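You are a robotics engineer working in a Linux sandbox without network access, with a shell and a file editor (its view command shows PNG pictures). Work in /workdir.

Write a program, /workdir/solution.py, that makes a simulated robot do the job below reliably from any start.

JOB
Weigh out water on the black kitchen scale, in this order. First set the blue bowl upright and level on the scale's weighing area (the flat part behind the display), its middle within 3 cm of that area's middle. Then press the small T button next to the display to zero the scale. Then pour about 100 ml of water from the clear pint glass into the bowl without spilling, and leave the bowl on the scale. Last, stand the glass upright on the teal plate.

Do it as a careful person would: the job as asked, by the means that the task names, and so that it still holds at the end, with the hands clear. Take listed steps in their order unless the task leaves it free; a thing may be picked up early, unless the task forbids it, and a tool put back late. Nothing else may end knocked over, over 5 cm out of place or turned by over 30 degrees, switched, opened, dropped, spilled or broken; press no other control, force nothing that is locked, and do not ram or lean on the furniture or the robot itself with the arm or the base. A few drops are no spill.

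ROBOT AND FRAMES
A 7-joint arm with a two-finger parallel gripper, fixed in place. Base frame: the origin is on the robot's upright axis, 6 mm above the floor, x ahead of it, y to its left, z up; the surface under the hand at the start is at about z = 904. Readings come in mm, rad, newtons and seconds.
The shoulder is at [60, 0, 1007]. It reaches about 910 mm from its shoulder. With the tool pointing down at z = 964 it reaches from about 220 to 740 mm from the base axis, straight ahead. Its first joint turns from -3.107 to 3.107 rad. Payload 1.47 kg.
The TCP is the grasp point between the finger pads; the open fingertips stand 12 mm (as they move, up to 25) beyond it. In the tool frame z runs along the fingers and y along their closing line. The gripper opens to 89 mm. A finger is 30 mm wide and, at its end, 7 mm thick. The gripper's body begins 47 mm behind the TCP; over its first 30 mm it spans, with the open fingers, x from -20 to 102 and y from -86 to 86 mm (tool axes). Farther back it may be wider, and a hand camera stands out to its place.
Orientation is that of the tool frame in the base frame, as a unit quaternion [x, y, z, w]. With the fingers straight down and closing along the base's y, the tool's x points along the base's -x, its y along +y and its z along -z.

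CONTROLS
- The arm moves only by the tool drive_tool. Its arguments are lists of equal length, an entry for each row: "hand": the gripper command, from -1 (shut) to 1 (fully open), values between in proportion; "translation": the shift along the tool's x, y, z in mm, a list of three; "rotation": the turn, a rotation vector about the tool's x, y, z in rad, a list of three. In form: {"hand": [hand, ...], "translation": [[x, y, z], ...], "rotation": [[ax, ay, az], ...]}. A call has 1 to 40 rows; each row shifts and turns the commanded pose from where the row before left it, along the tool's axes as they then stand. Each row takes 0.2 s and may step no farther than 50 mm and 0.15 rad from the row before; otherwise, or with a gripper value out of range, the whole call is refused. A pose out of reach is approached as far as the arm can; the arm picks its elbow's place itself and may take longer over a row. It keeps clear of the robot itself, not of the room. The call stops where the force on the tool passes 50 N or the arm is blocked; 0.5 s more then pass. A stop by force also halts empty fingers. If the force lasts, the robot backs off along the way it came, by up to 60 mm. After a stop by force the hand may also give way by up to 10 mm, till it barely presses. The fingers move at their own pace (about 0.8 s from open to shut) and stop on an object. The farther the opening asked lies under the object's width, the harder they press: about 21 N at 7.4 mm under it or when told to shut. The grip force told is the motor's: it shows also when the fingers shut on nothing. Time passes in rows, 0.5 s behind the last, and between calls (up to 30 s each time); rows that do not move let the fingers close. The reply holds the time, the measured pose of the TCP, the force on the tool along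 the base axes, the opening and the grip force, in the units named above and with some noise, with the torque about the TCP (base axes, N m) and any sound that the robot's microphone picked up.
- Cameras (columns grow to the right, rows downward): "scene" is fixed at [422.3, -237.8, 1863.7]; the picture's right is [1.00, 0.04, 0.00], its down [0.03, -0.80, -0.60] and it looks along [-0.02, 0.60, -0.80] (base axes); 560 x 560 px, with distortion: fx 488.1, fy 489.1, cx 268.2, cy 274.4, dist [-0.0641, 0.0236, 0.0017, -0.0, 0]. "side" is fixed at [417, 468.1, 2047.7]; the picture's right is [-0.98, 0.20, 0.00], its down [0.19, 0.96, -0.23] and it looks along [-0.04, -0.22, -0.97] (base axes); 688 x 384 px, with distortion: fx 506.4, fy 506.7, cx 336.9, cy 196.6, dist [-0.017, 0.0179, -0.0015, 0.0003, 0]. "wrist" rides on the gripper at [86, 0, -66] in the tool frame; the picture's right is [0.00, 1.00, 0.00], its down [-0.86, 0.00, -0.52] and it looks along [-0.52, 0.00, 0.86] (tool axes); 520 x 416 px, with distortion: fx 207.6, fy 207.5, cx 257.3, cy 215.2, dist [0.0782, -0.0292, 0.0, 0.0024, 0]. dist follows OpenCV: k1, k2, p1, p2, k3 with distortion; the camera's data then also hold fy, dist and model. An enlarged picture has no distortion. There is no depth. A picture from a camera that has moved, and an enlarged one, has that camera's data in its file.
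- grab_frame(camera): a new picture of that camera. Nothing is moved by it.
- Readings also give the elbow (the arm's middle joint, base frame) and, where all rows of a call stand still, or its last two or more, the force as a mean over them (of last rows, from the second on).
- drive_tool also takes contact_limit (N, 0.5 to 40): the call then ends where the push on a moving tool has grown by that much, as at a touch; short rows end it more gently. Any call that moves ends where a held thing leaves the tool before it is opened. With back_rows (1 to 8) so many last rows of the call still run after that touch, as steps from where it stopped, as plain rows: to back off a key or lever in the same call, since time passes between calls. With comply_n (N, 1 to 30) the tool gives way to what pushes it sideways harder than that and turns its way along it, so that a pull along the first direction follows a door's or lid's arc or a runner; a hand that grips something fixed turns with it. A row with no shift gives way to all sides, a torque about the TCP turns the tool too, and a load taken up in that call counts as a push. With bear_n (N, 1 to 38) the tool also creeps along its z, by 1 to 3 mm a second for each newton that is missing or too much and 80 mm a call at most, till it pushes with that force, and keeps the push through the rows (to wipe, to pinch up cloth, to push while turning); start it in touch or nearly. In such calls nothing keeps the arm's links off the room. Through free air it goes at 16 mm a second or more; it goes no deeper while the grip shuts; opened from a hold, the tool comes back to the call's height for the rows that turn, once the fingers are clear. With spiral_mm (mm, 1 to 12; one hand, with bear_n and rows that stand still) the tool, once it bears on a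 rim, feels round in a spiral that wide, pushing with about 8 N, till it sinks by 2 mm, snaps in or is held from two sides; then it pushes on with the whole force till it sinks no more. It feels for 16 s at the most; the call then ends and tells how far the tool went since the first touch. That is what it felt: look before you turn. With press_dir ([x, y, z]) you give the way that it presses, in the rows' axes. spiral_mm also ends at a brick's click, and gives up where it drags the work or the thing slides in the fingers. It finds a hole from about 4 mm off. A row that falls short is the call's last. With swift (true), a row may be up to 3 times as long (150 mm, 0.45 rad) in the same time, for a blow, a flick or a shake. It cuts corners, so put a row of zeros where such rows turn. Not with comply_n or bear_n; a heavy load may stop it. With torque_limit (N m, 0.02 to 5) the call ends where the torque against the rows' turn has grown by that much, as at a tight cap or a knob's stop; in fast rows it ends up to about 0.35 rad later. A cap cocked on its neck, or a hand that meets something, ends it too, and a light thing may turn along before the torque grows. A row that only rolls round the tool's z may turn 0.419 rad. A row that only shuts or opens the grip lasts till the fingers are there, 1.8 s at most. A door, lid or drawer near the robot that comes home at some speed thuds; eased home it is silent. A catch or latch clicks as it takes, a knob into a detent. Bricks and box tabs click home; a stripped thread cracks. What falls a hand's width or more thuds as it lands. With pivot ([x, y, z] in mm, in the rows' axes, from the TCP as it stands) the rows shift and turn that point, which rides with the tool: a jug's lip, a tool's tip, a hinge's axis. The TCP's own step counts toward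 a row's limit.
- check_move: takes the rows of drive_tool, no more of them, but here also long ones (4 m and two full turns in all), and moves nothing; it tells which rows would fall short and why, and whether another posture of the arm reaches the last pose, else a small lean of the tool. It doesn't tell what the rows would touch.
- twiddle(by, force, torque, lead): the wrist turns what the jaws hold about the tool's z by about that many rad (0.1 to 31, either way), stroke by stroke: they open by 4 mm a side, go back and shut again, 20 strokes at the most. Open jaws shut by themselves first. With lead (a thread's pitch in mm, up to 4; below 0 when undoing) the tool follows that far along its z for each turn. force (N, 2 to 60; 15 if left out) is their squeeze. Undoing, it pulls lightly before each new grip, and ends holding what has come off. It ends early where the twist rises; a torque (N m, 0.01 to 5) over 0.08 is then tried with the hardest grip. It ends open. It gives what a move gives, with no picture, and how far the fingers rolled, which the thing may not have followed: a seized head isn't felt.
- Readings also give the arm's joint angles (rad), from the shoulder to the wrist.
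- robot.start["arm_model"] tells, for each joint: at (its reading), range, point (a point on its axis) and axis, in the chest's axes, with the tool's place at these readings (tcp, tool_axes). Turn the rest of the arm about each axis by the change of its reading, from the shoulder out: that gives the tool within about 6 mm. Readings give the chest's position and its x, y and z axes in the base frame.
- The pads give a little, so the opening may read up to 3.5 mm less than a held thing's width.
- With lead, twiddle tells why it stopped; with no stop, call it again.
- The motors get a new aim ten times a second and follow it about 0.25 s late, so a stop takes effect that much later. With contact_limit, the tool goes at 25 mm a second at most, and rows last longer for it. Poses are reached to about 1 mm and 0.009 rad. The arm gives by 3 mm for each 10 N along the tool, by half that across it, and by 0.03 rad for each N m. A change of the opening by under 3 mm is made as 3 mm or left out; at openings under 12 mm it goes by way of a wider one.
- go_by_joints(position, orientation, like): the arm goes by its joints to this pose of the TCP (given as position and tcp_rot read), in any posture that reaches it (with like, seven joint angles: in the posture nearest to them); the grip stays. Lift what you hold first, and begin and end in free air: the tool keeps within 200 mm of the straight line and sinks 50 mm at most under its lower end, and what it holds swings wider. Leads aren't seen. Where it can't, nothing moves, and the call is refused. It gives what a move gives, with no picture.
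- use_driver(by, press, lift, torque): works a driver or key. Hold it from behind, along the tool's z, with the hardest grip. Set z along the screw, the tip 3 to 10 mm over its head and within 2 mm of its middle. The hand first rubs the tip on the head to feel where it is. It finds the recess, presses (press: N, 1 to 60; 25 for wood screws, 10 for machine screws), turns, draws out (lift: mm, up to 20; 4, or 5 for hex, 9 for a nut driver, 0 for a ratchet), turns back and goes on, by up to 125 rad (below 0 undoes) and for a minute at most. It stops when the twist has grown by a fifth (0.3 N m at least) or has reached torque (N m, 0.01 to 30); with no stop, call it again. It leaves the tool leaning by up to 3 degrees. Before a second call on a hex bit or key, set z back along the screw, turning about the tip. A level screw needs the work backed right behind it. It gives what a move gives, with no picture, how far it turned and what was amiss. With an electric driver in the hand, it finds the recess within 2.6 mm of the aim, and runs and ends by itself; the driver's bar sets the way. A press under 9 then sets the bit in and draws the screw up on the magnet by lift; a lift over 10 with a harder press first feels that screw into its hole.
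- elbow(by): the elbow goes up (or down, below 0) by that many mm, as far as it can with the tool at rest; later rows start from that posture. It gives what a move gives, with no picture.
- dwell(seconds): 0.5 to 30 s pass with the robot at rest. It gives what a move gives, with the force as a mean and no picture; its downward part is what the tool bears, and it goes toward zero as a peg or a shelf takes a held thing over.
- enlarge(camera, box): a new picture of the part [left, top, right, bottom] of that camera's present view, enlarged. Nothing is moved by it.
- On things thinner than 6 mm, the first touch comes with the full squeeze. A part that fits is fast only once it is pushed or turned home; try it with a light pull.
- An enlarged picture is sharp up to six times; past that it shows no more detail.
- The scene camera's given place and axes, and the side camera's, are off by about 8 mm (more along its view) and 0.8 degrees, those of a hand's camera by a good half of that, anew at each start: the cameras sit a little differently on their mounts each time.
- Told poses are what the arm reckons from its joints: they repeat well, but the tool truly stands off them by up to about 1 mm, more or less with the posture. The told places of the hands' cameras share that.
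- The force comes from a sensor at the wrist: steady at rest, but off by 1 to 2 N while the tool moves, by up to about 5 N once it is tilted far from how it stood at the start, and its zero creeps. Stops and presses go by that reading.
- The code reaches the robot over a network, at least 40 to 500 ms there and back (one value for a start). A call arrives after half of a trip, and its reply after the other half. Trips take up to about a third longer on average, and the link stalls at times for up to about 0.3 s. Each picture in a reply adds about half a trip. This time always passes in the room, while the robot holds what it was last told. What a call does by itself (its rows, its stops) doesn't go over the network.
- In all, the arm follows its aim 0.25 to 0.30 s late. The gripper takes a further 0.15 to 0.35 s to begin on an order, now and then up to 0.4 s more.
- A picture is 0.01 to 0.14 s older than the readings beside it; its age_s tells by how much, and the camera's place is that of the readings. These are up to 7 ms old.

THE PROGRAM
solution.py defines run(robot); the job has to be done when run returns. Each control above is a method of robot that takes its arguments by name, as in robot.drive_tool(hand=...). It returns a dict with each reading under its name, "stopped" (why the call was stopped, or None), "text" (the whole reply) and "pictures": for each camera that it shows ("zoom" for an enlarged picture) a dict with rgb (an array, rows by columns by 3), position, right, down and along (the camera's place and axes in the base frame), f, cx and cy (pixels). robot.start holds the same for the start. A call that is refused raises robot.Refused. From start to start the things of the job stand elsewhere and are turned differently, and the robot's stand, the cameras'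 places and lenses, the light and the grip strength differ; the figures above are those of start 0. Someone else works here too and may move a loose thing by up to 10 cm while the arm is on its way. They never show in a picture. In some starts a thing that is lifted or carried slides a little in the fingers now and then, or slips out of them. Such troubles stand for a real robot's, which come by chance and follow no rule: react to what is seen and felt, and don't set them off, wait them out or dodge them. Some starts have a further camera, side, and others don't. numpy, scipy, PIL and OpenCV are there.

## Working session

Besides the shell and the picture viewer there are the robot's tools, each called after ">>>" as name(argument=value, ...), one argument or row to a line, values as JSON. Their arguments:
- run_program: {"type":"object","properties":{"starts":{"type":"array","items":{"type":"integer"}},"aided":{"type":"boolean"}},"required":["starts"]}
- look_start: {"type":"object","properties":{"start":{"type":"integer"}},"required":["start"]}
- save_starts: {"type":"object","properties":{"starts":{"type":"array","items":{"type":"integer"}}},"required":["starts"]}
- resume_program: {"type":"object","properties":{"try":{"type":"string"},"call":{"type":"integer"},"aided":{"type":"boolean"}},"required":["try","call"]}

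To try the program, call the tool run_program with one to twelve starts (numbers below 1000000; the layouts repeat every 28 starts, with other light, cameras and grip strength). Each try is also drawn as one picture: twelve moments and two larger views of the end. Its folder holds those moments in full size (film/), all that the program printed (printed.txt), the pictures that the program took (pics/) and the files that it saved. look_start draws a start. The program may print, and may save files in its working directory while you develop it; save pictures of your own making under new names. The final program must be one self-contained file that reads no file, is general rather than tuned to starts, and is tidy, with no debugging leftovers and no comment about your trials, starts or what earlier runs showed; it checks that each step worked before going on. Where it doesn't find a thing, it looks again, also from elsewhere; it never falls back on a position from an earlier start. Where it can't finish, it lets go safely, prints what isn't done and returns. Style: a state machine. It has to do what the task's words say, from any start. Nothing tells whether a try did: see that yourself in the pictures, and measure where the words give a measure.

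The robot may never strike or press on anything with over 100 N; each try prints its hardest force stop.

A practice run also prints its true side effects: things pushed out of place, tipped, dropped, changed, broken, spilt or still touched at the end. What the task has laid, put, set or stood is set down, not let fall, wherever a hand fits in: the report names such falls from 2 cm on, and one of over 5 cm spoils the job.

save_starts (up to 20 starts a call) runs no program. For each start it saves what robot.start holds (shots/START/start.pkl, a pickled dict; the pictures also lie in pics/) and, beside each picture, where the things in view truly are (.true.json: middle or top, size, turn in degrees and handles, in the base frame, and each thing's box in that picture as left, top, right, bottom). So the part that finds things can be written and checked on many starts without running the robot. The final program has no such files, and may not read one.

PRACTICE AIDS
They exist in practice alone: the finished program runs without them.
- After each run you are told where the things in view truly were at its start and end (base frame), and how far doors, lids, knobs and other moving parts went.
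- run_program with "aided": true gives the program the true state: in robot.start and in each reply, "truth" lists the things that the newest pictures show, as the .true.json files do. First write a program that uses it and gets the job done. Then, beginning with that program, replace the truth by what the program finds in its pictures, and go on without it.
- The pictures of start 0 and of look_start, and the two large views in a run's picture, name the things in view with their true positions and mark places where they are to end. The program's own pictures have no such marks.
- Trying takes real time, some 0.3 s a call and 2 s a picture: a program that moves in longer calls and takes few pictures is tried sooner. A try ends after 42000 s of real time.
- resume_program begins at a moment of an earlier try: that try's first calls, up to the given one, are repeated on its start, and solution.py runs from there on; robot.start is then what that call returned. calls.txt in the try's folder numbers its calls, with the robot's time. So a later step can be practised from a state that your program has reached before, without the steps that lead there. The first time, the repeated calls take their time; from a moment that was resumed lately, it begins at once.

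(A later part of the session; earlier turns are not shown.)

```bash
cd /workdir && sed -n 1000,1515p solution.py
```

```text
        self.posture = posture

    def face(self, point, distance, lean, aside=0, camera_side=90):
        """Points the empty hand at a point from free air (angles in degrees)."""
        bearing = self.linkage.bearing(point)
        options = []
        for more, turned, farther in itertools.product(range(-20, 31, 10), range(-60, 61, 30), (0, 40, 90)):
            toward = bearing + turned * DEG
            axes = leaning(toward + aside * DEG, (lean + more) * DEG, toward + camera_side * DEG)
            pose = backed((point, axes), distance + farther)
            if pose[0][2] > self.counter + FREE_AIR - 15:
                options.append((abs(more) + abs(turned) / 4 + farther / 10, [pose]))
        self.travel_over(self.choose(options, FROM_ABOVE, FULL_OPENING)[0], FROM_ABOVE)

    def on_scale(self, foot):
        return np.all(np.abs((foot - self.scale.at(SCALE_MIDDLE)) @ self.scale.axes)[:2] < SCALE_HALF)

    def standing_bowl(self, picture):
        """The bowl's foot, on the scale or on the counter beside it; or None."""
        for height in (SCALE_HEIGHT, 0):
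            foot = find_bowl(picture, self.counter + height)
            if foot is not None and self.on_scale(foot) == (height > 0):
                return foot
        return None

    def note_scale(self, scale):
        self.scale, self.places["scale"] = scale, scale.at(DISPLAY / 2)

    def spot(self, name, picture):
        """Notes where a thing stands in this picture; tells whether it was seen."""
        if name == "scale":
            scale = find_scale(picture, self.counter + SCALE_HEIGHT, self.scale.yaw if self.eyes.trusted() else None)
            if scale:
                self.note_scale(scale)
            return scale is not None
        if name == "glass":
            foot = find_glass(picture, self.places[name])
        elif name == "plate":
            foot = find_plate(picture, self.counter)
        else:
            foot = self.standing_bowl(picture)
        if foot is not None:
            self.places[name] = foot
        return foot is not None

    def spot_roughly(self, name, pictures, ruled_out=()):
        """As `spot`, but anywhere in several pictures."""
        if name != "glass":
            return any(self.spot(name, picture) for picture in pictures)
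        foot = guess_glass(pictures, self.counter, ruled_out)
        if foot is not None:
            self.places[name] = foot
        return foot is not None

    def look_closely(self, name):
        """Looks with the wrist camera where a thing was last seen; tells whether two views agree on its place."""
        height, distance, lean = VIEWS[name]
        slack = 10 if self.eyes.trusted() else 45
        for aside in (15, 60, -30, 35):
            expected = self.places[name]
            self.face(expected + UP * height, distance, lean, aside, aside + 80)
            if self.spot(name, self.eyes.take("wrist")) and apart(self.places[name], expected) < slack:
                return True
        return False

    def locate(self, name):
        """Finds a thing with the empty hand: where it was, or else by a look round the counter."""
        if name in self.places and self.look_closely(name):
            return
        ruled_out = []
        for bearing in (None, 0, -45, -80, 40, 75):
            if bearing is not None:
                self.face(self.linkage.shoulder * [1, 1, 0] + 580 * heading(bearing * DEG) + UP * self.counter, 400, 30)
            if self.spot_roughly(name, self.eyes.take_all(), ruled_out):
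                ruled_out.append(self.places[name])
                if self.look_closely(name):
                    return
        self.places.pop(name, None)
        raise Trouble(f"the {name} is not to be seen upright anywhere")

    def has_moved(self, name, slack, cameras):
        """Looks again through the first of these cameras that shows the thing."""
        before, scale = self.places[name], self.scale
        for camera in cameras:
            picture = self.eyes.take(camera)
            if self.held == "glass" and camera == "wrist":
                picture.black_out(glass_balls(self.arm.pose, LEVEL_GRIP.height)[:, :3])
            if self.spot(name, picture):
                break
        if apart(self.places[name], before) > slack:
            return True
        self.places[name], self.scale = before, scale
        return False

    def reading(self, cameras):
        """The grams on the display once two pictures agree, or None."""
        values = []
        for camera in cameras:
            for _ in range(3):
                picture = self.eyes.close_up(camera, self.scale.at(np.vstack([DISPLAY_CORNERS, BUTTON])), 45)
                found = measure_scale(picture, self.scale.pan[2], self.scale.yaw) if picture else None
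                grams = read_display(picture, found[1]) if found else None
                if grams is None:
                    break
                if camera == "wrist" and not self.held:
                    self.note_scale(found[0])
                if values and abs(grams - values[-1]) <= 1:
                    return grams
                values.append(grams)
        return None


# ---------------------------------------------------------------- the job

WANTED = 100.0
CLOSE_ENOUGH = 10.0
CARRY_HEIGHT = 123.0            # of the glass's foot over the counter, clear of the bowl
MOST_VISITS = 10                # to any one state
STEPS = {"bowl": "set the bowl on the scale", "tare": "zero the scale",
         "pour": "pour about 100 ml into the bowl", "glass": "stand the glass on the plate"}


class Job(Workplace):
    """The state machine: each state is a method that returns the next state."""

    def __init__(self, robot):
        super().__init__(robot)
        self.done, self.troubles = set(), collections.Counter()
        self.way_out = None         # where the hand backs off to when it is low among the things
        self.picked_at, self.picked_width = None, None      # how the held thing was gripped
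        self.grip, self.glass_grips = LEVEL_GRIP, 0
        self.slid, self.skew = 0.0, 0.0
        self.water = None           # ml in the glass before the first pour
        self.poured, self.last_tilt, self.lag = 0, None, POUR_LAG

    # ---- handling

    def close_in(self, name, grip, stations):
        """Goes to a grip in stages with a look before each; False if the thing has been moved."""
        place = self.places[name]
        self.way_out = self.arm.pose
        for back in (*stations, 0):
            if not self.spot(name, self.eyes.take("wrist")):
                raise Trouble(f"the {name} is no longer before the hand")
            shift = self.places[name] - place
            if np.linalg.norm(shift) > 10:
                self.back_off()
                return False
            if self.arm.move(backed(shifted(grip, shift), back), speed=25, touch=3):
                raise Trouble(f"the fingers met something on the way to the {name}")
        return True

    def take_up(self, name, lift):
        """Shuts the fingers on a thing and lifts it."""
        self.arm.set_opening(0)
        self.held, self.picked_at, self.picked_width, self.slid = name, self.arm.pose, self.arm.opening, 0.0
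        self.check_hold()
        self.way_out = None
        self.arm.move(raised_to(self.arm.pose, self.arm.pose[0][2] + lift), speed=60)
        self.check_hold()

    def is_holding(self):
        low, high = {"bowl": (1.5, 20), "glass": (60, 86)}[self.held]
        return low < self.arm.opening < high

    def check_hold(self):
        if not self.is_holding():
            raise Trouble(f"the {self.held} is not between the fingers")

    def measure_slide(self):
        """Finds how far the glass has slid down in the fingers, by feel and by sight, and how askew it hangs."""
        self.check_hold()
        on_edges, on_flats = np.maximum(heights_held_at(self.arm.opening), self.grip.height)
        seen = None
        if self.grip is LEVEL_GRIP:
            seen = glass_in_hand(self.eyes.take("wrist"), self.arm.pose, on_edges - 5, on_flats + 6)
        feels_the_same = abs(self.arm.opening - self.picked_width) < 1
        height, self.skew = seen or (on_edges, 0.0 if feels_the_same else np.inf)
        self.slid = height - self.grip.height

    def set_down(self, down):
        """Lowers the held thing to about this pose till it bears, lets go and backs off."""
        if not self.arm.move(shifted(down, -UP * (15 + self.slid)), speed=12, touch=3):
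            raise Trouble(f"the {self.held} did not come to rest")
        self.let_go()

    def let_go(self):
        self.arm.set_opening(BOWL_OPENING if self.held == "bowl" else FULL_OPENING)
        self.held, self.way_out = None, self.way_out or backed(self.arm.pose, 100)
        self.back_off()

    def back_off(self):
        way_out, self.way_out = self.way_out, None
        if way_out:
            self.arm.move(way_out, speed=80)

    def holding_glass(self, place, bearing, height):
        """The pose that holds the glass's foot this high over the counter."""
        return glass_grip(np.append(place[:2], self.counter + height + self.slid), bearing, self.grip)

    def carry(self, goal):
        """Takes the glass upright to a pose, round the robot's own axis."""
        ends = np.array([self.arm.pose[0], goal[0]]) - self.linkage.shoulder
        way = self.arm.line(goal, 110, 0.45)
        for i, pose in enumerate(way):
            share = np.linalg.norm(pose[0] - self.arm.pose[0]) / (np.linalg.norm(ends[1] - ends[0]) + 1e-6)
            outward = np.interp(share, [0, 1], apart(ends, 0)) - apart(pose[0], self.linkage.shoulder)
            way[i] = shifted(pose, outward * heading(self.linkage.bearing(pose[0])))
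        self.arm.follow(way)
        self.check_hold()

    # ---- states

    def calibrate(self):
        """Finds the scale, and from several views of it how the cameras sit."""
        self.locate("scale")
        wholes, views, fixed_views = [], [], {}
        for aside, lean, camera_side in ((0, 25, 0), (-90, 25, 50), (0, 10, 100), (90, 25, 150)):
            self.face(self.places["scale"], 250, lean, aside, camera_side)
            wholes.append(self.eyes.take("wrist"))
            self.spot("scale", wholes[-1])
            points = self.scale.at(np.vstack([DISPLAY_CORNERS, BUTTON, LOGO]))
            views.append(view_of_marks(self.eyes.close_up("wrist", points, 35, wholes[-1]), self.scale))
            for camera in self.eyes.fixed:
                if not fixed_views.get(camera):
                    fixed_views[camera] = view_of_marks(self.eyes.close_up(camera, points, 55), self.scale)
        self.note_scale(self.eyes.fit_wrist([view for view in views if view], self.scale))
        self.counter = self.scale.pan[2] - SCALE_HEIGHT
        for camera, view in fixed_views.items():
            if view:
                self.eyes.fit_fixed(camera, view, self.scale)
        pictures = self.eyes.take_all() + [self.eyes.corrected("wrist", whole.data) for whole in wholes[:-1]]
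        for name in OUTLINES:
            self.spot_roughly(name, pictures)
        return self.pick_bowl

    def pick_bowl(self):
        self.locate("bowl")
        foot, options = self.places["bowl"], []
        lift = self.scale.pan[2] + BOWL_CLEARANCE - foot[2]
        for a, slant in itertools.product(range(-75, 76, 15), range(0, 25, 6)):
            grip = bowl_grip(foot, self.linkage.bearing(foot) + a * DEG, slant * DEG)
            poses = [backed(grip, 100), backed(grip, 50), grip, shifted(grip, UP * lift)]
            options.append((abs(a) / 8 + 2 * slant, poses))
        hover, _, grip, _ = self.choose(options, FROM_ABOVE, BOWL_OPENING, ignore=["bowl"])
        self.arm.set_opening(BOWL_OPENING, wait=False)
        self.arm.move(hover)
        if not self.close_in("bowl", grip, (70, 45)):
            raise Trouble("the bowl has been moved")
        self.take_up("bowl", lift)
        return self.place_bowl

    def place_bowl(self):
        options = []
        for a in range(-75, 61, 15):
            down = bowl_grip(self.scale.pan, self.linkage.bearing(self.scale.pan) + a * DEG)
            way = between(self.arm.pose, shifted(down, UP * BOWL_CLEARANCE), [0.5, 1])
            options.append((abs(a) / 8, [*way, down, backed(down, 50), backed(down, 100)]))
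        _, over, down, *_ = self.choose(options, FROM_ABOVE, BOWL_OPENING)
        self.arm.move(over, speed=80, rate=0.4)
        self.check_hold()
        if self.has_moved("scale", 15, self.eyes.trusted()):
            return self.place_bowl
        self.set_down(down)
        return self.check_bowl

    def bowl_is_centred(self):
        return apart(self.places["bowl"], self.scale.pan) < (25 if self.last_tilt else 15)

    def check_bowl(self):
        """Sees whether the bowl stands in the middle of the scale, and goes on from there."""
        if "glass" not in self.done:
            self.locate("glass")
        self.locate("scale")
        grams = self.reading(self.eyes.trusted())
        if not self.spot("bowl", self.eyes.take("wrist")) or not self.bowl_is_centred():
            self.locate("bowl")
        if not self.bowl_is_centred():
            self.done -= {"bowl"} if self.last_tilt else {"bowl", "tare"}
            return self.pick_bowl
        self.done.add("bowl")
        if not self.last_tilt and ("tare" not in self.done or grams not in (0, 1)):
            return self.tare
        if self.last_tilt and grams is not None:
            self.note_poured(grams)
        return None if "glass" in self.done else self.pick_glass

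    def tare(self):
        button = self.scale.at(BUTTON)
        bearing, options = self.linkage.bearing(button), []
        leans = [(0, 0), *itertools.product((8, 16, 24), range(0, 360, 30))]
        for (lean, toward), camera_side in itertools.product(leans, range(-60, 151, 15)):
            press = button_press(button, leaning(bearing + toward * DEG, lean * DEG, bearing + camera_side * DEG))
            options.append((lean / 4 + 25 * abs(press[1][2, 0]) + abs(camera_side - 90) / 40,
                            [backed(press, b) for b in (150, 100, 70, 50, 30, 12, 0)]))
        hover, *_, near, press = self.choose(options, FROM_ABOVE, 0, ignore=["scale"])
        for force in (6, 14, 25, 38):
            self.travel_over(hover, FROM_ABOVE)
            self.arm.set_opening(0)
            self.arm.move(hover)
            self.way_out = hover
            if self.arm.move(near, speed=25, touch=3):
                raise Trouble("the hand met something on the way to the button")
            self.arm.move(shifted(press, -UP * (6 + 0.35 * force)), speed=8, touch=force)
            self.back_off()
            grams = self.reading(self.eyes.trusted()) if self.look_closely("scale") else None
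            if grams in (0, 1):
                self.done.add("tare")
                return self.pick_glass
            if grams is None or apart(self.scale.at(BUTTON), button) > 5:
                break
        raise Trouble("the display does not show zero")

    def pick_glass(self):
        self.locate("plate")
        self.locate("glass")
        foot, options = self.places["glass"], []
        for a, play in itertools.product(range(10, 136, 5), (GLASS_FACET / 2, 0)):
            grips = [glass_grip(foot, self.linkage.bearing(foot) + a * DEG + p, self.grip) for p in (0, -play, play)]
            poses = [pose for g in grips for pose in (backed(g, 110), backed(g, 55), g, shifted(g, UP * CARRY_HEIGHT))]
            options.append((abs(a - 55) / 10 + (0 if play else 12), poses))
        ready, _, grip, *_, turned = self.choose(options, FROM_THE_SIDE, FULL_OPENING, ignore=["glass"])
        self.travel_over(ready, FROM_THE_SIDE)
        self.arm.set_opening(FULL_OPENING)
        for height in (115, 60, 0):
            if self.has_moved("glass", 12, ["wrist"]):
                raise Trouble("the glass has been moved")
            self.arm.move(shifted(ready, UP * height), speed=100)
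        self.water = self.water or self.measure_water()
        if not self.close_in("glass", grip, (85, 60)):
            raise Trouble("the glass has been moved")
        self.turn_to_edges(np.linalg.norm(turn_between(grip[1], turned[1])))
        self.lag = min(self.lag, POUR_LAG + GRIP_DOUBT)
        self.glass_grips += 1
        self.take_up("glass", CARRY_HEIGHT)
        return self.place_glass if self.poured > WANTED - CLOSE_ENOUGH else self.pour

    def turn_to_edges(self, play):
        """Feels round the standing glass and turns the hand to where it is widest: held there, it hangs straight."""
        foot, bearing = self.places["glass"], bearing_of(self.arm.pose)
        shares, widths = np.array([0, 2, -2]) / 3, []
        for share in shares:
            self.go_round(foot, bearing + share * play)
            self.arm.set_opening(0)
            widths.append(self.arm.opening)
            self.arm.set_opening(FULL_OPENING)
        self.go_round(foot, bearing + np.angle(np.exp(1j * np.pi * shares) @ widths) / np.pi * play)

    def go_round(self, foot, bearing):
        touched = self.arm.move(glass_grip(foot, bearing, self.grip), rate=0.35, touch=3)
        self.way_out = backed(self.arm.pose, 110)
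        if touched:
            raise Trouble("the hand met something beside the glass")

    def measure_water(self):
        foot = self.places["glass"]
        picture = self.eyes.close_up("wrist", on_glass(foot, np.arange(8.0), np.tile(GLASS[:, 0], 4)), 15)
        foot = find_glass(picture, foot, 12) if picture else None
        water = None if foot is None else water_in_glass(picture, foot)
        if not water:
            raise Trouble("the water line is not seen")
        return water

    def check_ready_to_pour(self):
        """The bowl has to stand as it stood, and the glass to sit as it was gripped; after many grips, roughly so."""
        most_shift, most_slide, most_skew = (12, 10, 2.5 * DEG) if self.glass_grips < 4 else (25, 30, 8 * DEG)
        if self.has_moved("bowl", most_shift, self.eyes.trusted()[::-1]):
            raise Trouble("the bowl has been moved")
        for _ in range(2):
            self.measure_slide()
            if self.slid < most_slide and self.skew < most_skew:
                return
        raise Trouble("the glass has shifted in the fingers")

    def pour(self):
        self.check_ready_to_pour()
        bowl, grip_height = self.places["bowl"], self.grip.height + self.slid
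        onset = tilt_that_keeps(self.water - self.poured)
        lag = self.lag - TOP_UP_GAIN if self.poured else self.lag
        first, last = onset - 22 * DEG, tilt_that_keeps(self.water - WANTED) + lag
        bearings = [(abs(a - 60) / 5, self.linkage.bearing(bowl) + a * DEG) for a in range(30, 111, 10)]
        upright, *_ = self.choose([(cost, [pouring_pose(bowl, b, grip_height, t) for t in (0, first, last)])
                                   for cost, b in bearings], FROM_THE_SIDE, self.arm.opening)
        bearing = bearing_of(upright)
        lean_in = [pouring_pose(bowl, bearing, grip_height, t) for t in np.linspace(0, first, 11)]
        pouring = [pouring_pose(bowl, bearing, grip_height, t) for t in pouring_tilts(first, onset, last)]
        self.carry(upright)
        self.check_ready_to_pour()
        if abs(self.grip.height + self.slid - grip_height) > 5:
            return self.pour
        self.arm.follow(lean_in[1:])
        self.check_hold()
        self.last_tilt = last
        self.arm.follow(pouring)
        self.arm.follow(lean_in[-2::-1])
        return self.weigh

    def weigh(self):
        """Goes on by what the scale shows; a first pour that fell short calls for a fresh grip."""
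        before = self.poured
        self.note_poured(self.reading_past_glass())
        self.lag = self.last_tilt - tilt_that_keeps(self.water - self.poured)
        if self.poured > WANTED - CLOSE_ENOUGH:
            return self.place_glass
        if before or not self.poured:
            return self.pour
        self.put_back()
        return self.pick_glass

    def reading_past_glass(self):
        display = self.scale.at(DISPLAY)
        self.measure_slide()
        for liked in (-10, -45, 15):
            options = []
            for side, distance, off_axis in itertools.product(range(-90, 31, 15), (290, 360), (53, 46)):
                bearing = self.scale.yaw + (side + 180 - off_axis) * DEG
                point = display + distance * heading(self.scale.yaw + side * DEG) + 61 * heading(bearing)
                options.append((abs(side - liked) + distance / 10 - off_axis,
                                [self.holding_glass(point, bearing, CARRY_HEIGHT)]))
            self.carry(self.choose(options, FROM_THE_SIDE, self.arm.opening)[0])
            grams = self.reading(self.eyes.trusted())
            if grams is not None:
                return grams
        raise Trouble("the display cannot be read past the glass")

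    def note_poured(self, grams):
        print(f"The scale shows {grams} g.")
        self.poured = grams
        if WANTED - CLOSE_ENOUGH < grams < WANTED + 2 * CLOSE_ENOUGH:
            self.done.add("pour")

    def place_glass(self):
        self.measure_slide()
        outward, options = self.linkage.bearing(self.places["plate"]), []
        for a, short in itertools.product(range(5, 111, 5), (0, 18)):
            foot, bearing = self.places["plate"] - short * heading(outward), outward + a * DEG
            down = self.holding_glass(foot, bearing, PLATE_FLOOR)
            over = self.holding_glass(foot - 30 * heading(outward), bearing, CARRY_HEIGHT)
            options.append((abs(a - 40) / 10 + short, [over, shifted(down, UP * 40), down, backed(down, 100)]))
        try:
            over, _, down, _ = self.choose(options, FROM_THE_SIDE, FULL_OPENING, ignore=["plate"],
                                           least=15 if self.grip is LEVEL_GRIP else 5)
        except Trouble:
            self.put_back()
            self.grip = STEEP_GRIP
            return self.pick_glass
        bearing = bearing_of(down)
        foot = down[0] + heading(bearing) * self.grip.short
        self.carry(over)
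        for height in (80, 40):
            self.measure_slide()
            self.carry(self.holding_glass(foot, bearing, height))
            if self.has_moved("plate", 15, self.eyes.trusted()[::-1]):
                self.carry(over)
                return self.place_glass
        self.measure_slide()
        self.set_down(self.holding_glass(foot, bearing, PLATE_FLOOR))
        self.places["glass"] = np.append(foot[:2], self.counter + PLATE_FLOOR)
        return self.check_glass

    def check_glass(self):
        if not self.spot("glass", self.eyes.take("wrist")):
            self.locate("glass")
        self.locate("plate")
        if apart(self.places["glass"], self.places["plate"]) > 30:
            raise Trouble("the glass does not stand in the middle of the plate")
        self.done.add("glass")
        return self.check_bowl

    def recover(self):
        """Puts back what is held, and frees the hand."""
        if self.held and self.is_holding():
            self.put_back()
        elif self.held:
            self.let_go()
        self.back_off()
        self.rise()
        return self.check_bowl if self.eyes.trusted() else self.calibrate

    def put_back(self):
        down = self.picked_at
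        if self.held == "bowl":
            self.arm.move(raised_to(self.arm.pose, down[0][2] + 40), speed=60)
            self.arm.move(shifted(down, UP * 40), speed=80, rate=0.4)
        else:
            self.measure_slide()
            self.carry(self.holding_glass(self.arm.pose[0], bearing_of(self.arm.pose), CARRY_HEIGHT))
            for height in (CARRY_HEIGHT, 40):
                self.carry(shifted(down, UP * (height + self.slid)))
                self.measure_slide()
            down = shifted(down, UP * self.slid)
        self.set_down(down)

    def attempt(self, state):
        try:
            return state()
        except (Trouble, self.arm.robot.Refused) as trouble:
            print(f"Trouble: {trouble}.")
            self.whim = min(2.0 * self.troubles[str(trouble)], 6.0)
            self.troubles[str(trouble)] += 1
            return self.recover

    def run(self):
        state, visits = self.calibrate, collections.Counter()
        while state and visits[state] < MOST_VISITS:
            visits[state] += 1
            state = self.attempt(state)
        if state:
            self.attempt(self.recover)
        for name, step in STEPS.items():
            if name not in self.done:
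                print(f"Not done: {step}.")


def run(robot):
    Job(robot).run()
```

>>> run_program(
  starts=[188,189,190,191,192,193,194,195,196,197,198,199],
)

```text
start 188: the program ran to its end; ended at 176 s after 130 calls; force stops 0; side effects: none; picture: runs/033_start188/film.png
truly, at the start (base frame, mm): prep bowl middle [151.0, 675.0, 938.0], turned -178.0 degrees; kitchen scale pan top [335.0, 545.0, 921.0], turned -48.0 degrees; kitchen scale tare button middle [295.0, 435.0, 922.0], slid to -0.0 (shut 0.0, open 2.0); pint glass middle [526.0, 233.0, 977.0], turned 72.0 degrees; side plate middle [664.0, 517.0, 913.0], turned -36.0 degrees
truly, at the end (base frame, mm): prep bowl middle [339.0, 545.0, 956.0], turned 161.0 degrees; kitchen scale pan top [335.0, 545.0, 921.0], turned -48.0 degrees; kitchen scale tare button middle [295.0, 435.0, 922.0], slid to -0.0 (shut 0.0, open 2.0); pint glass middle [663.0, 515.0, 983.0], turned 63.0 degrees; side plate middle [664.0, 517.0, 913.0], turned -36.0 degrees; kitchen scale middle [322.0, 533.0, 912.0], turned -48.0 degrees
truly, parts that move: kitchen scale tare button slides from 0 (shut) to 2 (open) mm: -0 at the start, -0 to 0.8 on the way, -0 at the end; soap dispenser pump slides from 0 (shut) to 13 (open) mm: -0 at the start, -0 to -0 on the way, -0 at the end
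The scale shows 106 g.
The scale shows 106 g.

start 189: the program ran to its end; ended at 194 s after 130 calls; force stops 0; side effects: none; picture: runs/033_start189/film.png
truly, at the start (base frame, mm): prep bowl middle [138.0, 534.0, 939.0], turned -69.0 degrees; kitchen scale pan top [318.0, 427.0, 921.0], turned -46.0 degrees; kitchen scale tare button middle [281.0, 315.0, 923.0], slid to -0.0 (shut 0.0, open 2.0); pint glass middle [596.0, 100.0, 978.0], turned 158.0 degrees; side plate middle [709.0, 271.0, 913.0], turned -87.0 degrees
truly, at the end (base frame, mm): prep bowl middle [320.0, 427.0, 957.0], turned -93.0 degrees; kitchen scale pan top [318.0, 427.0, 921.0], turned -46.0 degrees; kitchen scale tare button middle [281.0, 315.0, 923.0], slid to -0.0 (shut 0.0, open 2.0); pint glass middle [707.0, 271.0, 984.0], turned 150.0 degrees; side plate middle [709.0, 271.0, 913.0], turned -87.0 degrees; kitchen scale middle [305.0, 415.0, 912.0], turned -46.0 degrees
truly, parts that move: kitchen scale tare button slides from 0 (shut) to 2 (open) mm: -0 at the start, -0 to 1.4 on the way, -0 at the end
The scale shows 99 g.
The scale shows 99 g.

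start 190: the program ran to its end; ended at 210 s after 130 calls; force stops 0; side effects: none; picture: runs/033_start190/film.png
truly, at the start (base frame, mm): prep bowl middle [117.0, 527.0, 937.0], turned -44.0 degrees; kitchen scale pan top [353.0, 421.0, 919.0], turned -43.0 degrees; kitchen scale tare button middle [323.0, 308.0, 920.0], slid to -0.0 (shut 0.0, open 2.0); pint glass middle [538.0, 76.0, 975.0], turned -146.0 degrees; side plate middle [528.0, 601.0, 911.0], turned 35.0 degrees
truly, at the end (base frame, mm): prep bowl middle [353.0, 423.0, 955.0], turned -72.0 degrees; kitchen scale pan top [353.0, 421.0, 919.0], turned -43.0 degrees; kitchen scale tare button middle [323.0, 308.0, 920.0], slid to -0.0 (shut 0.0, open 2.0); pint glass middle [528.0, 599.0, 981.0], turned -108.0 degrees; side plate middle [528.0, 601.0, 911.0], turned 35.0 degrees; kitchen scale middle [341.0, 408.0, 910.0], turned -43.0 degrees
truly, parts that move: kitchen scale tare button slides from 0 (shut) to 2 (open) mm: -0 at the start, -0 to 0.8 on the way, -0 at the end
The scale shows 100 g.
The scale shows 100 g.

start 191: the program ran to its end; ended at 206 s after 130 calls; force stops 0; side effects: none; picture: runs/033_start191/film.png
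truly, at the start (base frame, mm): prep bowl middle [505.0, 585.0, 942.0], turned 90.0 degrees; kitchen scale pan top [586.0, 346.0, 925.0], turned -89.0 degrees; kitchen scale tare button middle [483.0, 288.0, 926.0], slid to -0.0 (shut 0.0, open 2.0); pint glass middle [361.0, 104.0, 981.0], turned -97.0 degrees; side plate middle [810.0, -78.0, 917.0], turned -178.0 degrees
truly, at the end (base frame, mm): prep bowl middle [587.0, 347.0, 960.0], turned 70.0 degrees; kitchen scale pan top [586.0, 346.0, 925.0], turned -89.0 degrees; kitchen scale tare button middle [483.0, 288.0, 926.0], slid to -0.0 (shut 0.0, open 2.0); pint glass middle [808.0, -77.0, 987.0], turned -163.0 degrees; side plate middle [810.0, -78.0, 917.0], turned -178.0 degrees; kitchen scale middle [568.0, 345.0, 916.0], turned -89.0 degrees
truly, parts that move: kitchen scale tare button slides from 0 (shut) to 2 (open) mm: -0 at the start, -0 to 1 on the way, -0 at the end
The scale shows 103 g.
The scale shows 103 g.

start 192: the program ran to its end; ended at 195 s after 130 calls; force stops 0; side effects: none; picture: runs/033_start192/film.png
truly, at the start (base frame, mm): prep bowl middle [502.0, 362.0, 942.0], turned 72.0 degrees; kitchen scale pan top [635.0, 166.0, 925.0], turned -87.0 degrees; kitchen scale tare button middle [533.0, 106.0, 926.0], slid to -0.0 (shut 0.0, open 2.0); pint glass middle [568.0, -207.0, 981.0], turned -72.0 degrees; side plate middle [836.0, -171.0, 916.0], turned -114.0 degrees
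truly, at the end (base frame, mm): prep bowl middle [637.0, 165.0, 960.0], turned 48.0 degrees; kitchen scale pan top [635.0, 166.0, 925.0], turned -87.0 degrees; kitchen scale tare button middle [533.0, 106.0, 926.0], slid to -0.0 (shut 0.0, open 2.0); pint glass middle [834.0, -169.0, 987.0], turned -61.0 degrees; side plate middle [836.0, -171.0, 916.0], turned -114.0 degrees; kitchen scale middle [617.0, 165.0, 916.0], turned -87.0 degrees
truly, parts that move: kitchen scale tare button slides from 0 (shut) to 2 (open) mm: -0 at the start, -0 to 1.4 on the way, -0 at the end
The scale shows 96 g.
The scale shows 96 g.

start 193: the program ran to its end; ended at 176 s after 130 calls; force stops 0; side effects: none; picture: runs/033_start193/film.png
truly, at the start (base frame, mm): prep bowl middle [199.0, 519.0, 936.0], turned 113.0 degrees; kitchen scale pan top [368.0, 387.0, 918.0], turned -48.0 degrees; kitchen scale tare button middle [327.0, 277.0, 919.0], slid to -0.0 (shut 0.0, open 2.0); pint glass middle [328.0, 152.0, 974.0], turned -37.0 degrees; side plate middle [602.0, 189.0, 910.0], turned -115.0 degrees; kitchen scale middle [355.0, 375.0, 909.0], turned -48.0 degrees
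truly, at the end (base frame, mm): prep bowl middle [369.0, 388.0, 954.0], turned 89.0 degrees; kitchen scale pan top [368.0, 387.0, 918.0], turned -48.0 degrees; kitchen scale tare button middle [327.0, 277.0, 919.0], slid to -0.0 (shut 0.0, open 2.0); pint glass middle [601.0, 189.0, 980.0], turned -104.0 degrees; side plate middle [602.0, 189.0, 910.0], turned -115.0 degrees; kitchen scale middle [355.0, 375.0, 909.0], turned -48.0 degrees
truly, parts that move: kitchen scale tare button slides from 0 (shut) to 2 (open) mm: -0 at the start, -0 to 1.2 on the way, -0 at the end
The scale shows 103 g.
The scale shows 103 g.

start 194: the program ran to its end; ended at 180 s after 130 calls; force stops 0; side effects: none; picture: runs/033_start194/film.png
truly, at the start (base frame, mm): prep bowl middle [489.0, -448.0, 949.0], turned -175.0 degrees; kitchen scale pan top [239.0, -486.0, 931.0], turned 177.0 degrees; kitchen scale tare button middle [190.0, -379.0, 932.0], slid to -0.0 (shut 0.0, open 2.0); pint glass middle [26.0, -361.0, 987.0], turned 32.0 degrees; side plate middle [81.0, -796.0, 923.0], turned 2.0 degrees; kitchen scale middle [240.0, -468.0, 922.0], turned 177.0 degrees
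truly, at the end (base frame, mm): prep bowl middle [242.0, -485.0, 967.0], turned 178.0 degrees; kitchen scale pan top [239.0, -486.0, 931.0], turned 177.0 degrees; kitchen scale tare button middle [190.0, -379.0, 932.0], slid to -0.0 (shut 0.0, open 2.0); pint glass middle [81.0, -795.0, 993.0], turned 6.0 degrees; side plate middle [81.0, -796.0, 923.0], turned 2.0 degrees; kitchen scale middle [240.0, -468.0, 922.0], turned 177.0 degrees
truly, parts that move: kitchen scale tare button slides from 0 (shut) to 2 (open) mm: -0 at the start, -0 to 1.5 on the way, -0 at the end; soap dispenser pump slides from 0 (shut) to 13 (open) mm: -0 at the start, -0 to -0 on the way, -0 at the end
The scale shows 100 g.
The scale shows 100 g.

start 195: the program ran to its end; ended at 172 s after 130 calls; force stops 0; side effects: none; picture: runs/033_start195/film.png
truly, at the start (base frame, mm): prep bowl middle [192.0, 516.0, 942.0], turned 14.0 degrees; kitchen scale pan top [391.0, 396.0, 924.0], turned -47.0 degrees; kitchen scale tare button middle [352.0, 285.0, 925.0], slid to -0.0 (shut 0.0, open 2.0); pint glass middle [582.0, 9.0, 980.0], turned -79.0 degrees; side plate middle [635.0, 521.0, 916.0], turned -98.0 degrees; kitchen scale middle [378.0, 384.0, 915.0], turned -47.0 degrees
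truly, at the end (base frame, mm): prep bowl middle [387.0, 401.0, 960.0], turned -6.0 degrees; kitchen scale pan top [391.0, 396.0, 924.0], turned -47.0 degrees; kitchen scale tare button middle [352.0, 285.0, 925.0], slid to -0.0 (shut 0.0, open 2.0); pint glass middle [634.0, 519.0, 986.0], turned -38.0 degrees; side plate middle [635.0, 521.0, 916.0], turned -98.0 degrees; kitchen scale middle [378.0, 384.0, 915.0], turned -47.0 degrees
truly, parts that move: kitchen scale tare button slides from 0 (shut) to 2 (open) mm: -0 at the start, -0 to 1.3 on the way, -0 at the end
The scale shows 103 g.
The scale shows 103 g.

start 196: the program ran to its end; ended at 261 s after 149 calls; force stops 0; side effects: none; picture: runs/033_start196/film.png
truly, at the start (base frame, mm): prep bowl middle [161.0, 530.0, 938.0], turned -59.0 degrees; kitchen scale pan top [337.0, 433.0, 920.0], turned -45.0 degrees; kitchen scale tare button middle [303.0, 321.0, 921.0], slid to -0.0 (shut 0.0, open 2.0); pint glass middle [367.0, 234.0, 976.0], turned 154.0 degrees; side plate middle [712.0, 303.0, 912.0], turned -120.0 degrees
truly, at the end (base frame, mm): prep bowl middle [341.0, 432.0, 956.0], turned -60.0 degrees; kitchen scale pan top [337.0, 433.0, 920.0], turned -45.0 degrees; kitchen scale tare button middle [303.0, 321.0, 921.0], slid to -0.0 (shut 0.0, open 2.0); pint glass middle [711.0, 302.0, 982.0], turned 119.0 degrees; side plate middle [712.0, 303.0, 912.0], turned -120.0 degrees; kitchen scale middle [325.0, 420.0, 911.0], turned -45.0 degrees
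truly, parts that move: kitchen scale tare button slides from 0 (shut) to 2 (open) mm: -0 at the start, -0 to 1.5 on the way, -0 at the end; peninsula second drawer slides from 0 (shut) to 410 (open) mm: 0 at the start, 0 to 0 on the way, 0 at the end
Trouble: the bowl has been moved.
The scale shows 99 g.
The scale shows 99 g.

start 197: the program ran to its end; ended at 167 s after 130 calls; force stops 0; side effects: none; picture: runs/033_start197/film.png
truly, at the start (base frame, mm): prep bowl middle [91.0, 657.0, 940.0], turned -148.0 degrees; kitchen scale pan top [290.0, 561.0, 923.0], turned -49.0 degrees; kitchen scale tare button middle [248.0, 451.0, 924.0], slid to -0.0 (shut 0.0, open 2.0); pint glass middle [480.0, 196.0, 979.0], turned -109.0 degrees; side plate middle [504.0, 640.0, 915.0], turned 35.0 degrees; kitchen scale middle [277.0, 549.0, 914.0], turned -49.0 degrees
truly, at the end (base frame, mm): prep bowl middle [289.0, 561.0, 958.0], turned -166.0 degrees; kitchen scale pan top [290.0, 561.0, 923.0], turned -49.0 degrees; kitchen scale tare button middle [248.0, 451.0, 924.0], slid to -0.0 (shut 0.0, open 2.0); pint glass middle [501.0, 639.0, 985.0], turned -102.0 degrees; side plate middle [504.0, 640.0, 915.0], turned 35.0 degrees; kitchen scale middle [277.0, 549.0, 914.0], turned -49.0 degrees
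truly, parts that move: kitchen scale tare button slides from 0 (shut) to 2 (open) mm: -0 at the start, -0 to 1.5 on the way, -0 at the end; soap dispenser pump slides from 0 (shut) to 13 (open) mm: -0 at the start, -0 to -0 on the way, -0 at the end
The scale shows 102 g.
The scale shows 102 g.

start 198: the program ran to its end; ended at 188 s after 149 calls; force stops 0; side effects: none; picture: runs/033_start198/film.png
truly, at the start (base frame, mm): prep bowl middle [247.0, 459.0, 938.0], turned 130.0 degrees; kitchen scale pan top [434.0, 342.0, 920.0], turned -50.0 degrees; kitchen scale tare button middle [390.0, 233.0, 922.0], slid to -0.0 (shut 0.0, open 2.0); pint glass middle [581.0, 237.0, 977.0], turned 68.0 degrees; side plate middle [696.0, 509.0, 912.0], turned 26.0 degrees; mug middle [191.0, 692.0, 947.0], turned 170.0 degrees
truly, at the end (base frame, mm): prep bowl middle [437.0, 342.0, 956.0], turned 103.0 degrees; kitchen scale pan top [434.0, 343.0, 920.0], turned -50.0 degrees; kitchen scale tare button middle [390.0, 233.0, 922.0], slid to -0.0 (shut 0.0, open 2.0); pint glass middle [694.0, 509.0, 983.0], turned 70.0 degrees; side plate middle [696.0, 509.0, 912.0], turned 26.0 degrees; kitchen scale middle [420.0, 331.0, 911.0], turned -50.0 degrees
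truly, parts that move: kitchen scale tare button slides from 0 (shut) to 2 (open) mm: -0 at the start, -0 to 1.4 on the way, -0 at the end
Trouble: the bowl has been moved.
The scale shows 106 g.
The scale shows 106 g.

start 199: the program ran to its end; ended at 169 s after 130 calls; force stops 0; side effects: none; picture: runs/033_start199/film.png
truly, at the start (base frame, mm): prep bowl middle [87.0, 662.0, 945.0], turned 59.0 degrees; kitchen scale pan top [265.0, 531.0, 927.0], turned -49.0 degrees; kitchen scale tare button middle [222.0, 421.0, 928.0], slid to -0.0 (shut 0.0, open 2.0); pint glass middle [418.0, 384.0, 983.0], turned -164.0 degrees; side plate middle [647.0, 548.0, 919.0], turned 150.0 degrees
truly, at the end (base frame, mm): prep bowl middle [264.0, 533.0, 963.0], turned 42.0 degrees; kitchen scale pan top [265.0, 531.0, 927.0], turned -49.0 degrees; kitchen scale tare button middle [222.0, 421.0, 928.0], slid to -0.0 (shut 0.0, open 2.0); pint glass middle [648.0, 548.0, 989.0], turned 172.0 degrees; side plate middle [647.0, 548.0, 919.0], turned 150.0 degrees; kitchen scale middle [251.0, 519.0, 918.0], turned -49.0 degrees
truly, parts that move: kitchen scale tare button slides from 0 (shut) to 2 (open) mm: -0 at the start, -0 to 1.2 on the way, -0 at the end; soap dispenser pump slides from 0 (shut) to 13 (open) mm: -0 at the start, -0 to -0 on the way, -0 at the end
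The scale shows 97 g.
The scale shows 97 g.
```

```bash
cd /workdir && cat dev/ends.py; python3 dev/ends.py 033
```

```text
import sys,glob,cv2,numpy as np,os
ims=[]
for r in sorted(glob.glob('/workdir/runs/%s_*'%sys.argv[1])):
    z=sorted(glob.glob(r+'/pics/*zoom*.png')); w=sorted(glob.glob(r+'/pics/*wrist.png'))
    a=cv2.resize(cv2.imread(z[-1]),(240,240)); b=cv2.resize(cv2.imread(w[-1]),(300,240))
    im=np.hstack([a,b]); cv2.putText(im,r.split('start')[-1],(5,20),0,0.7,(0,255,255),2); ims.append(im)
while len(ims)%3: ims.append(ims[0]*0)
cv2.imwrite('/tmp/m.png',np.vstack([np.hstack(ims[i:i+3]) for i in range(0,len(ims),3)]))
```

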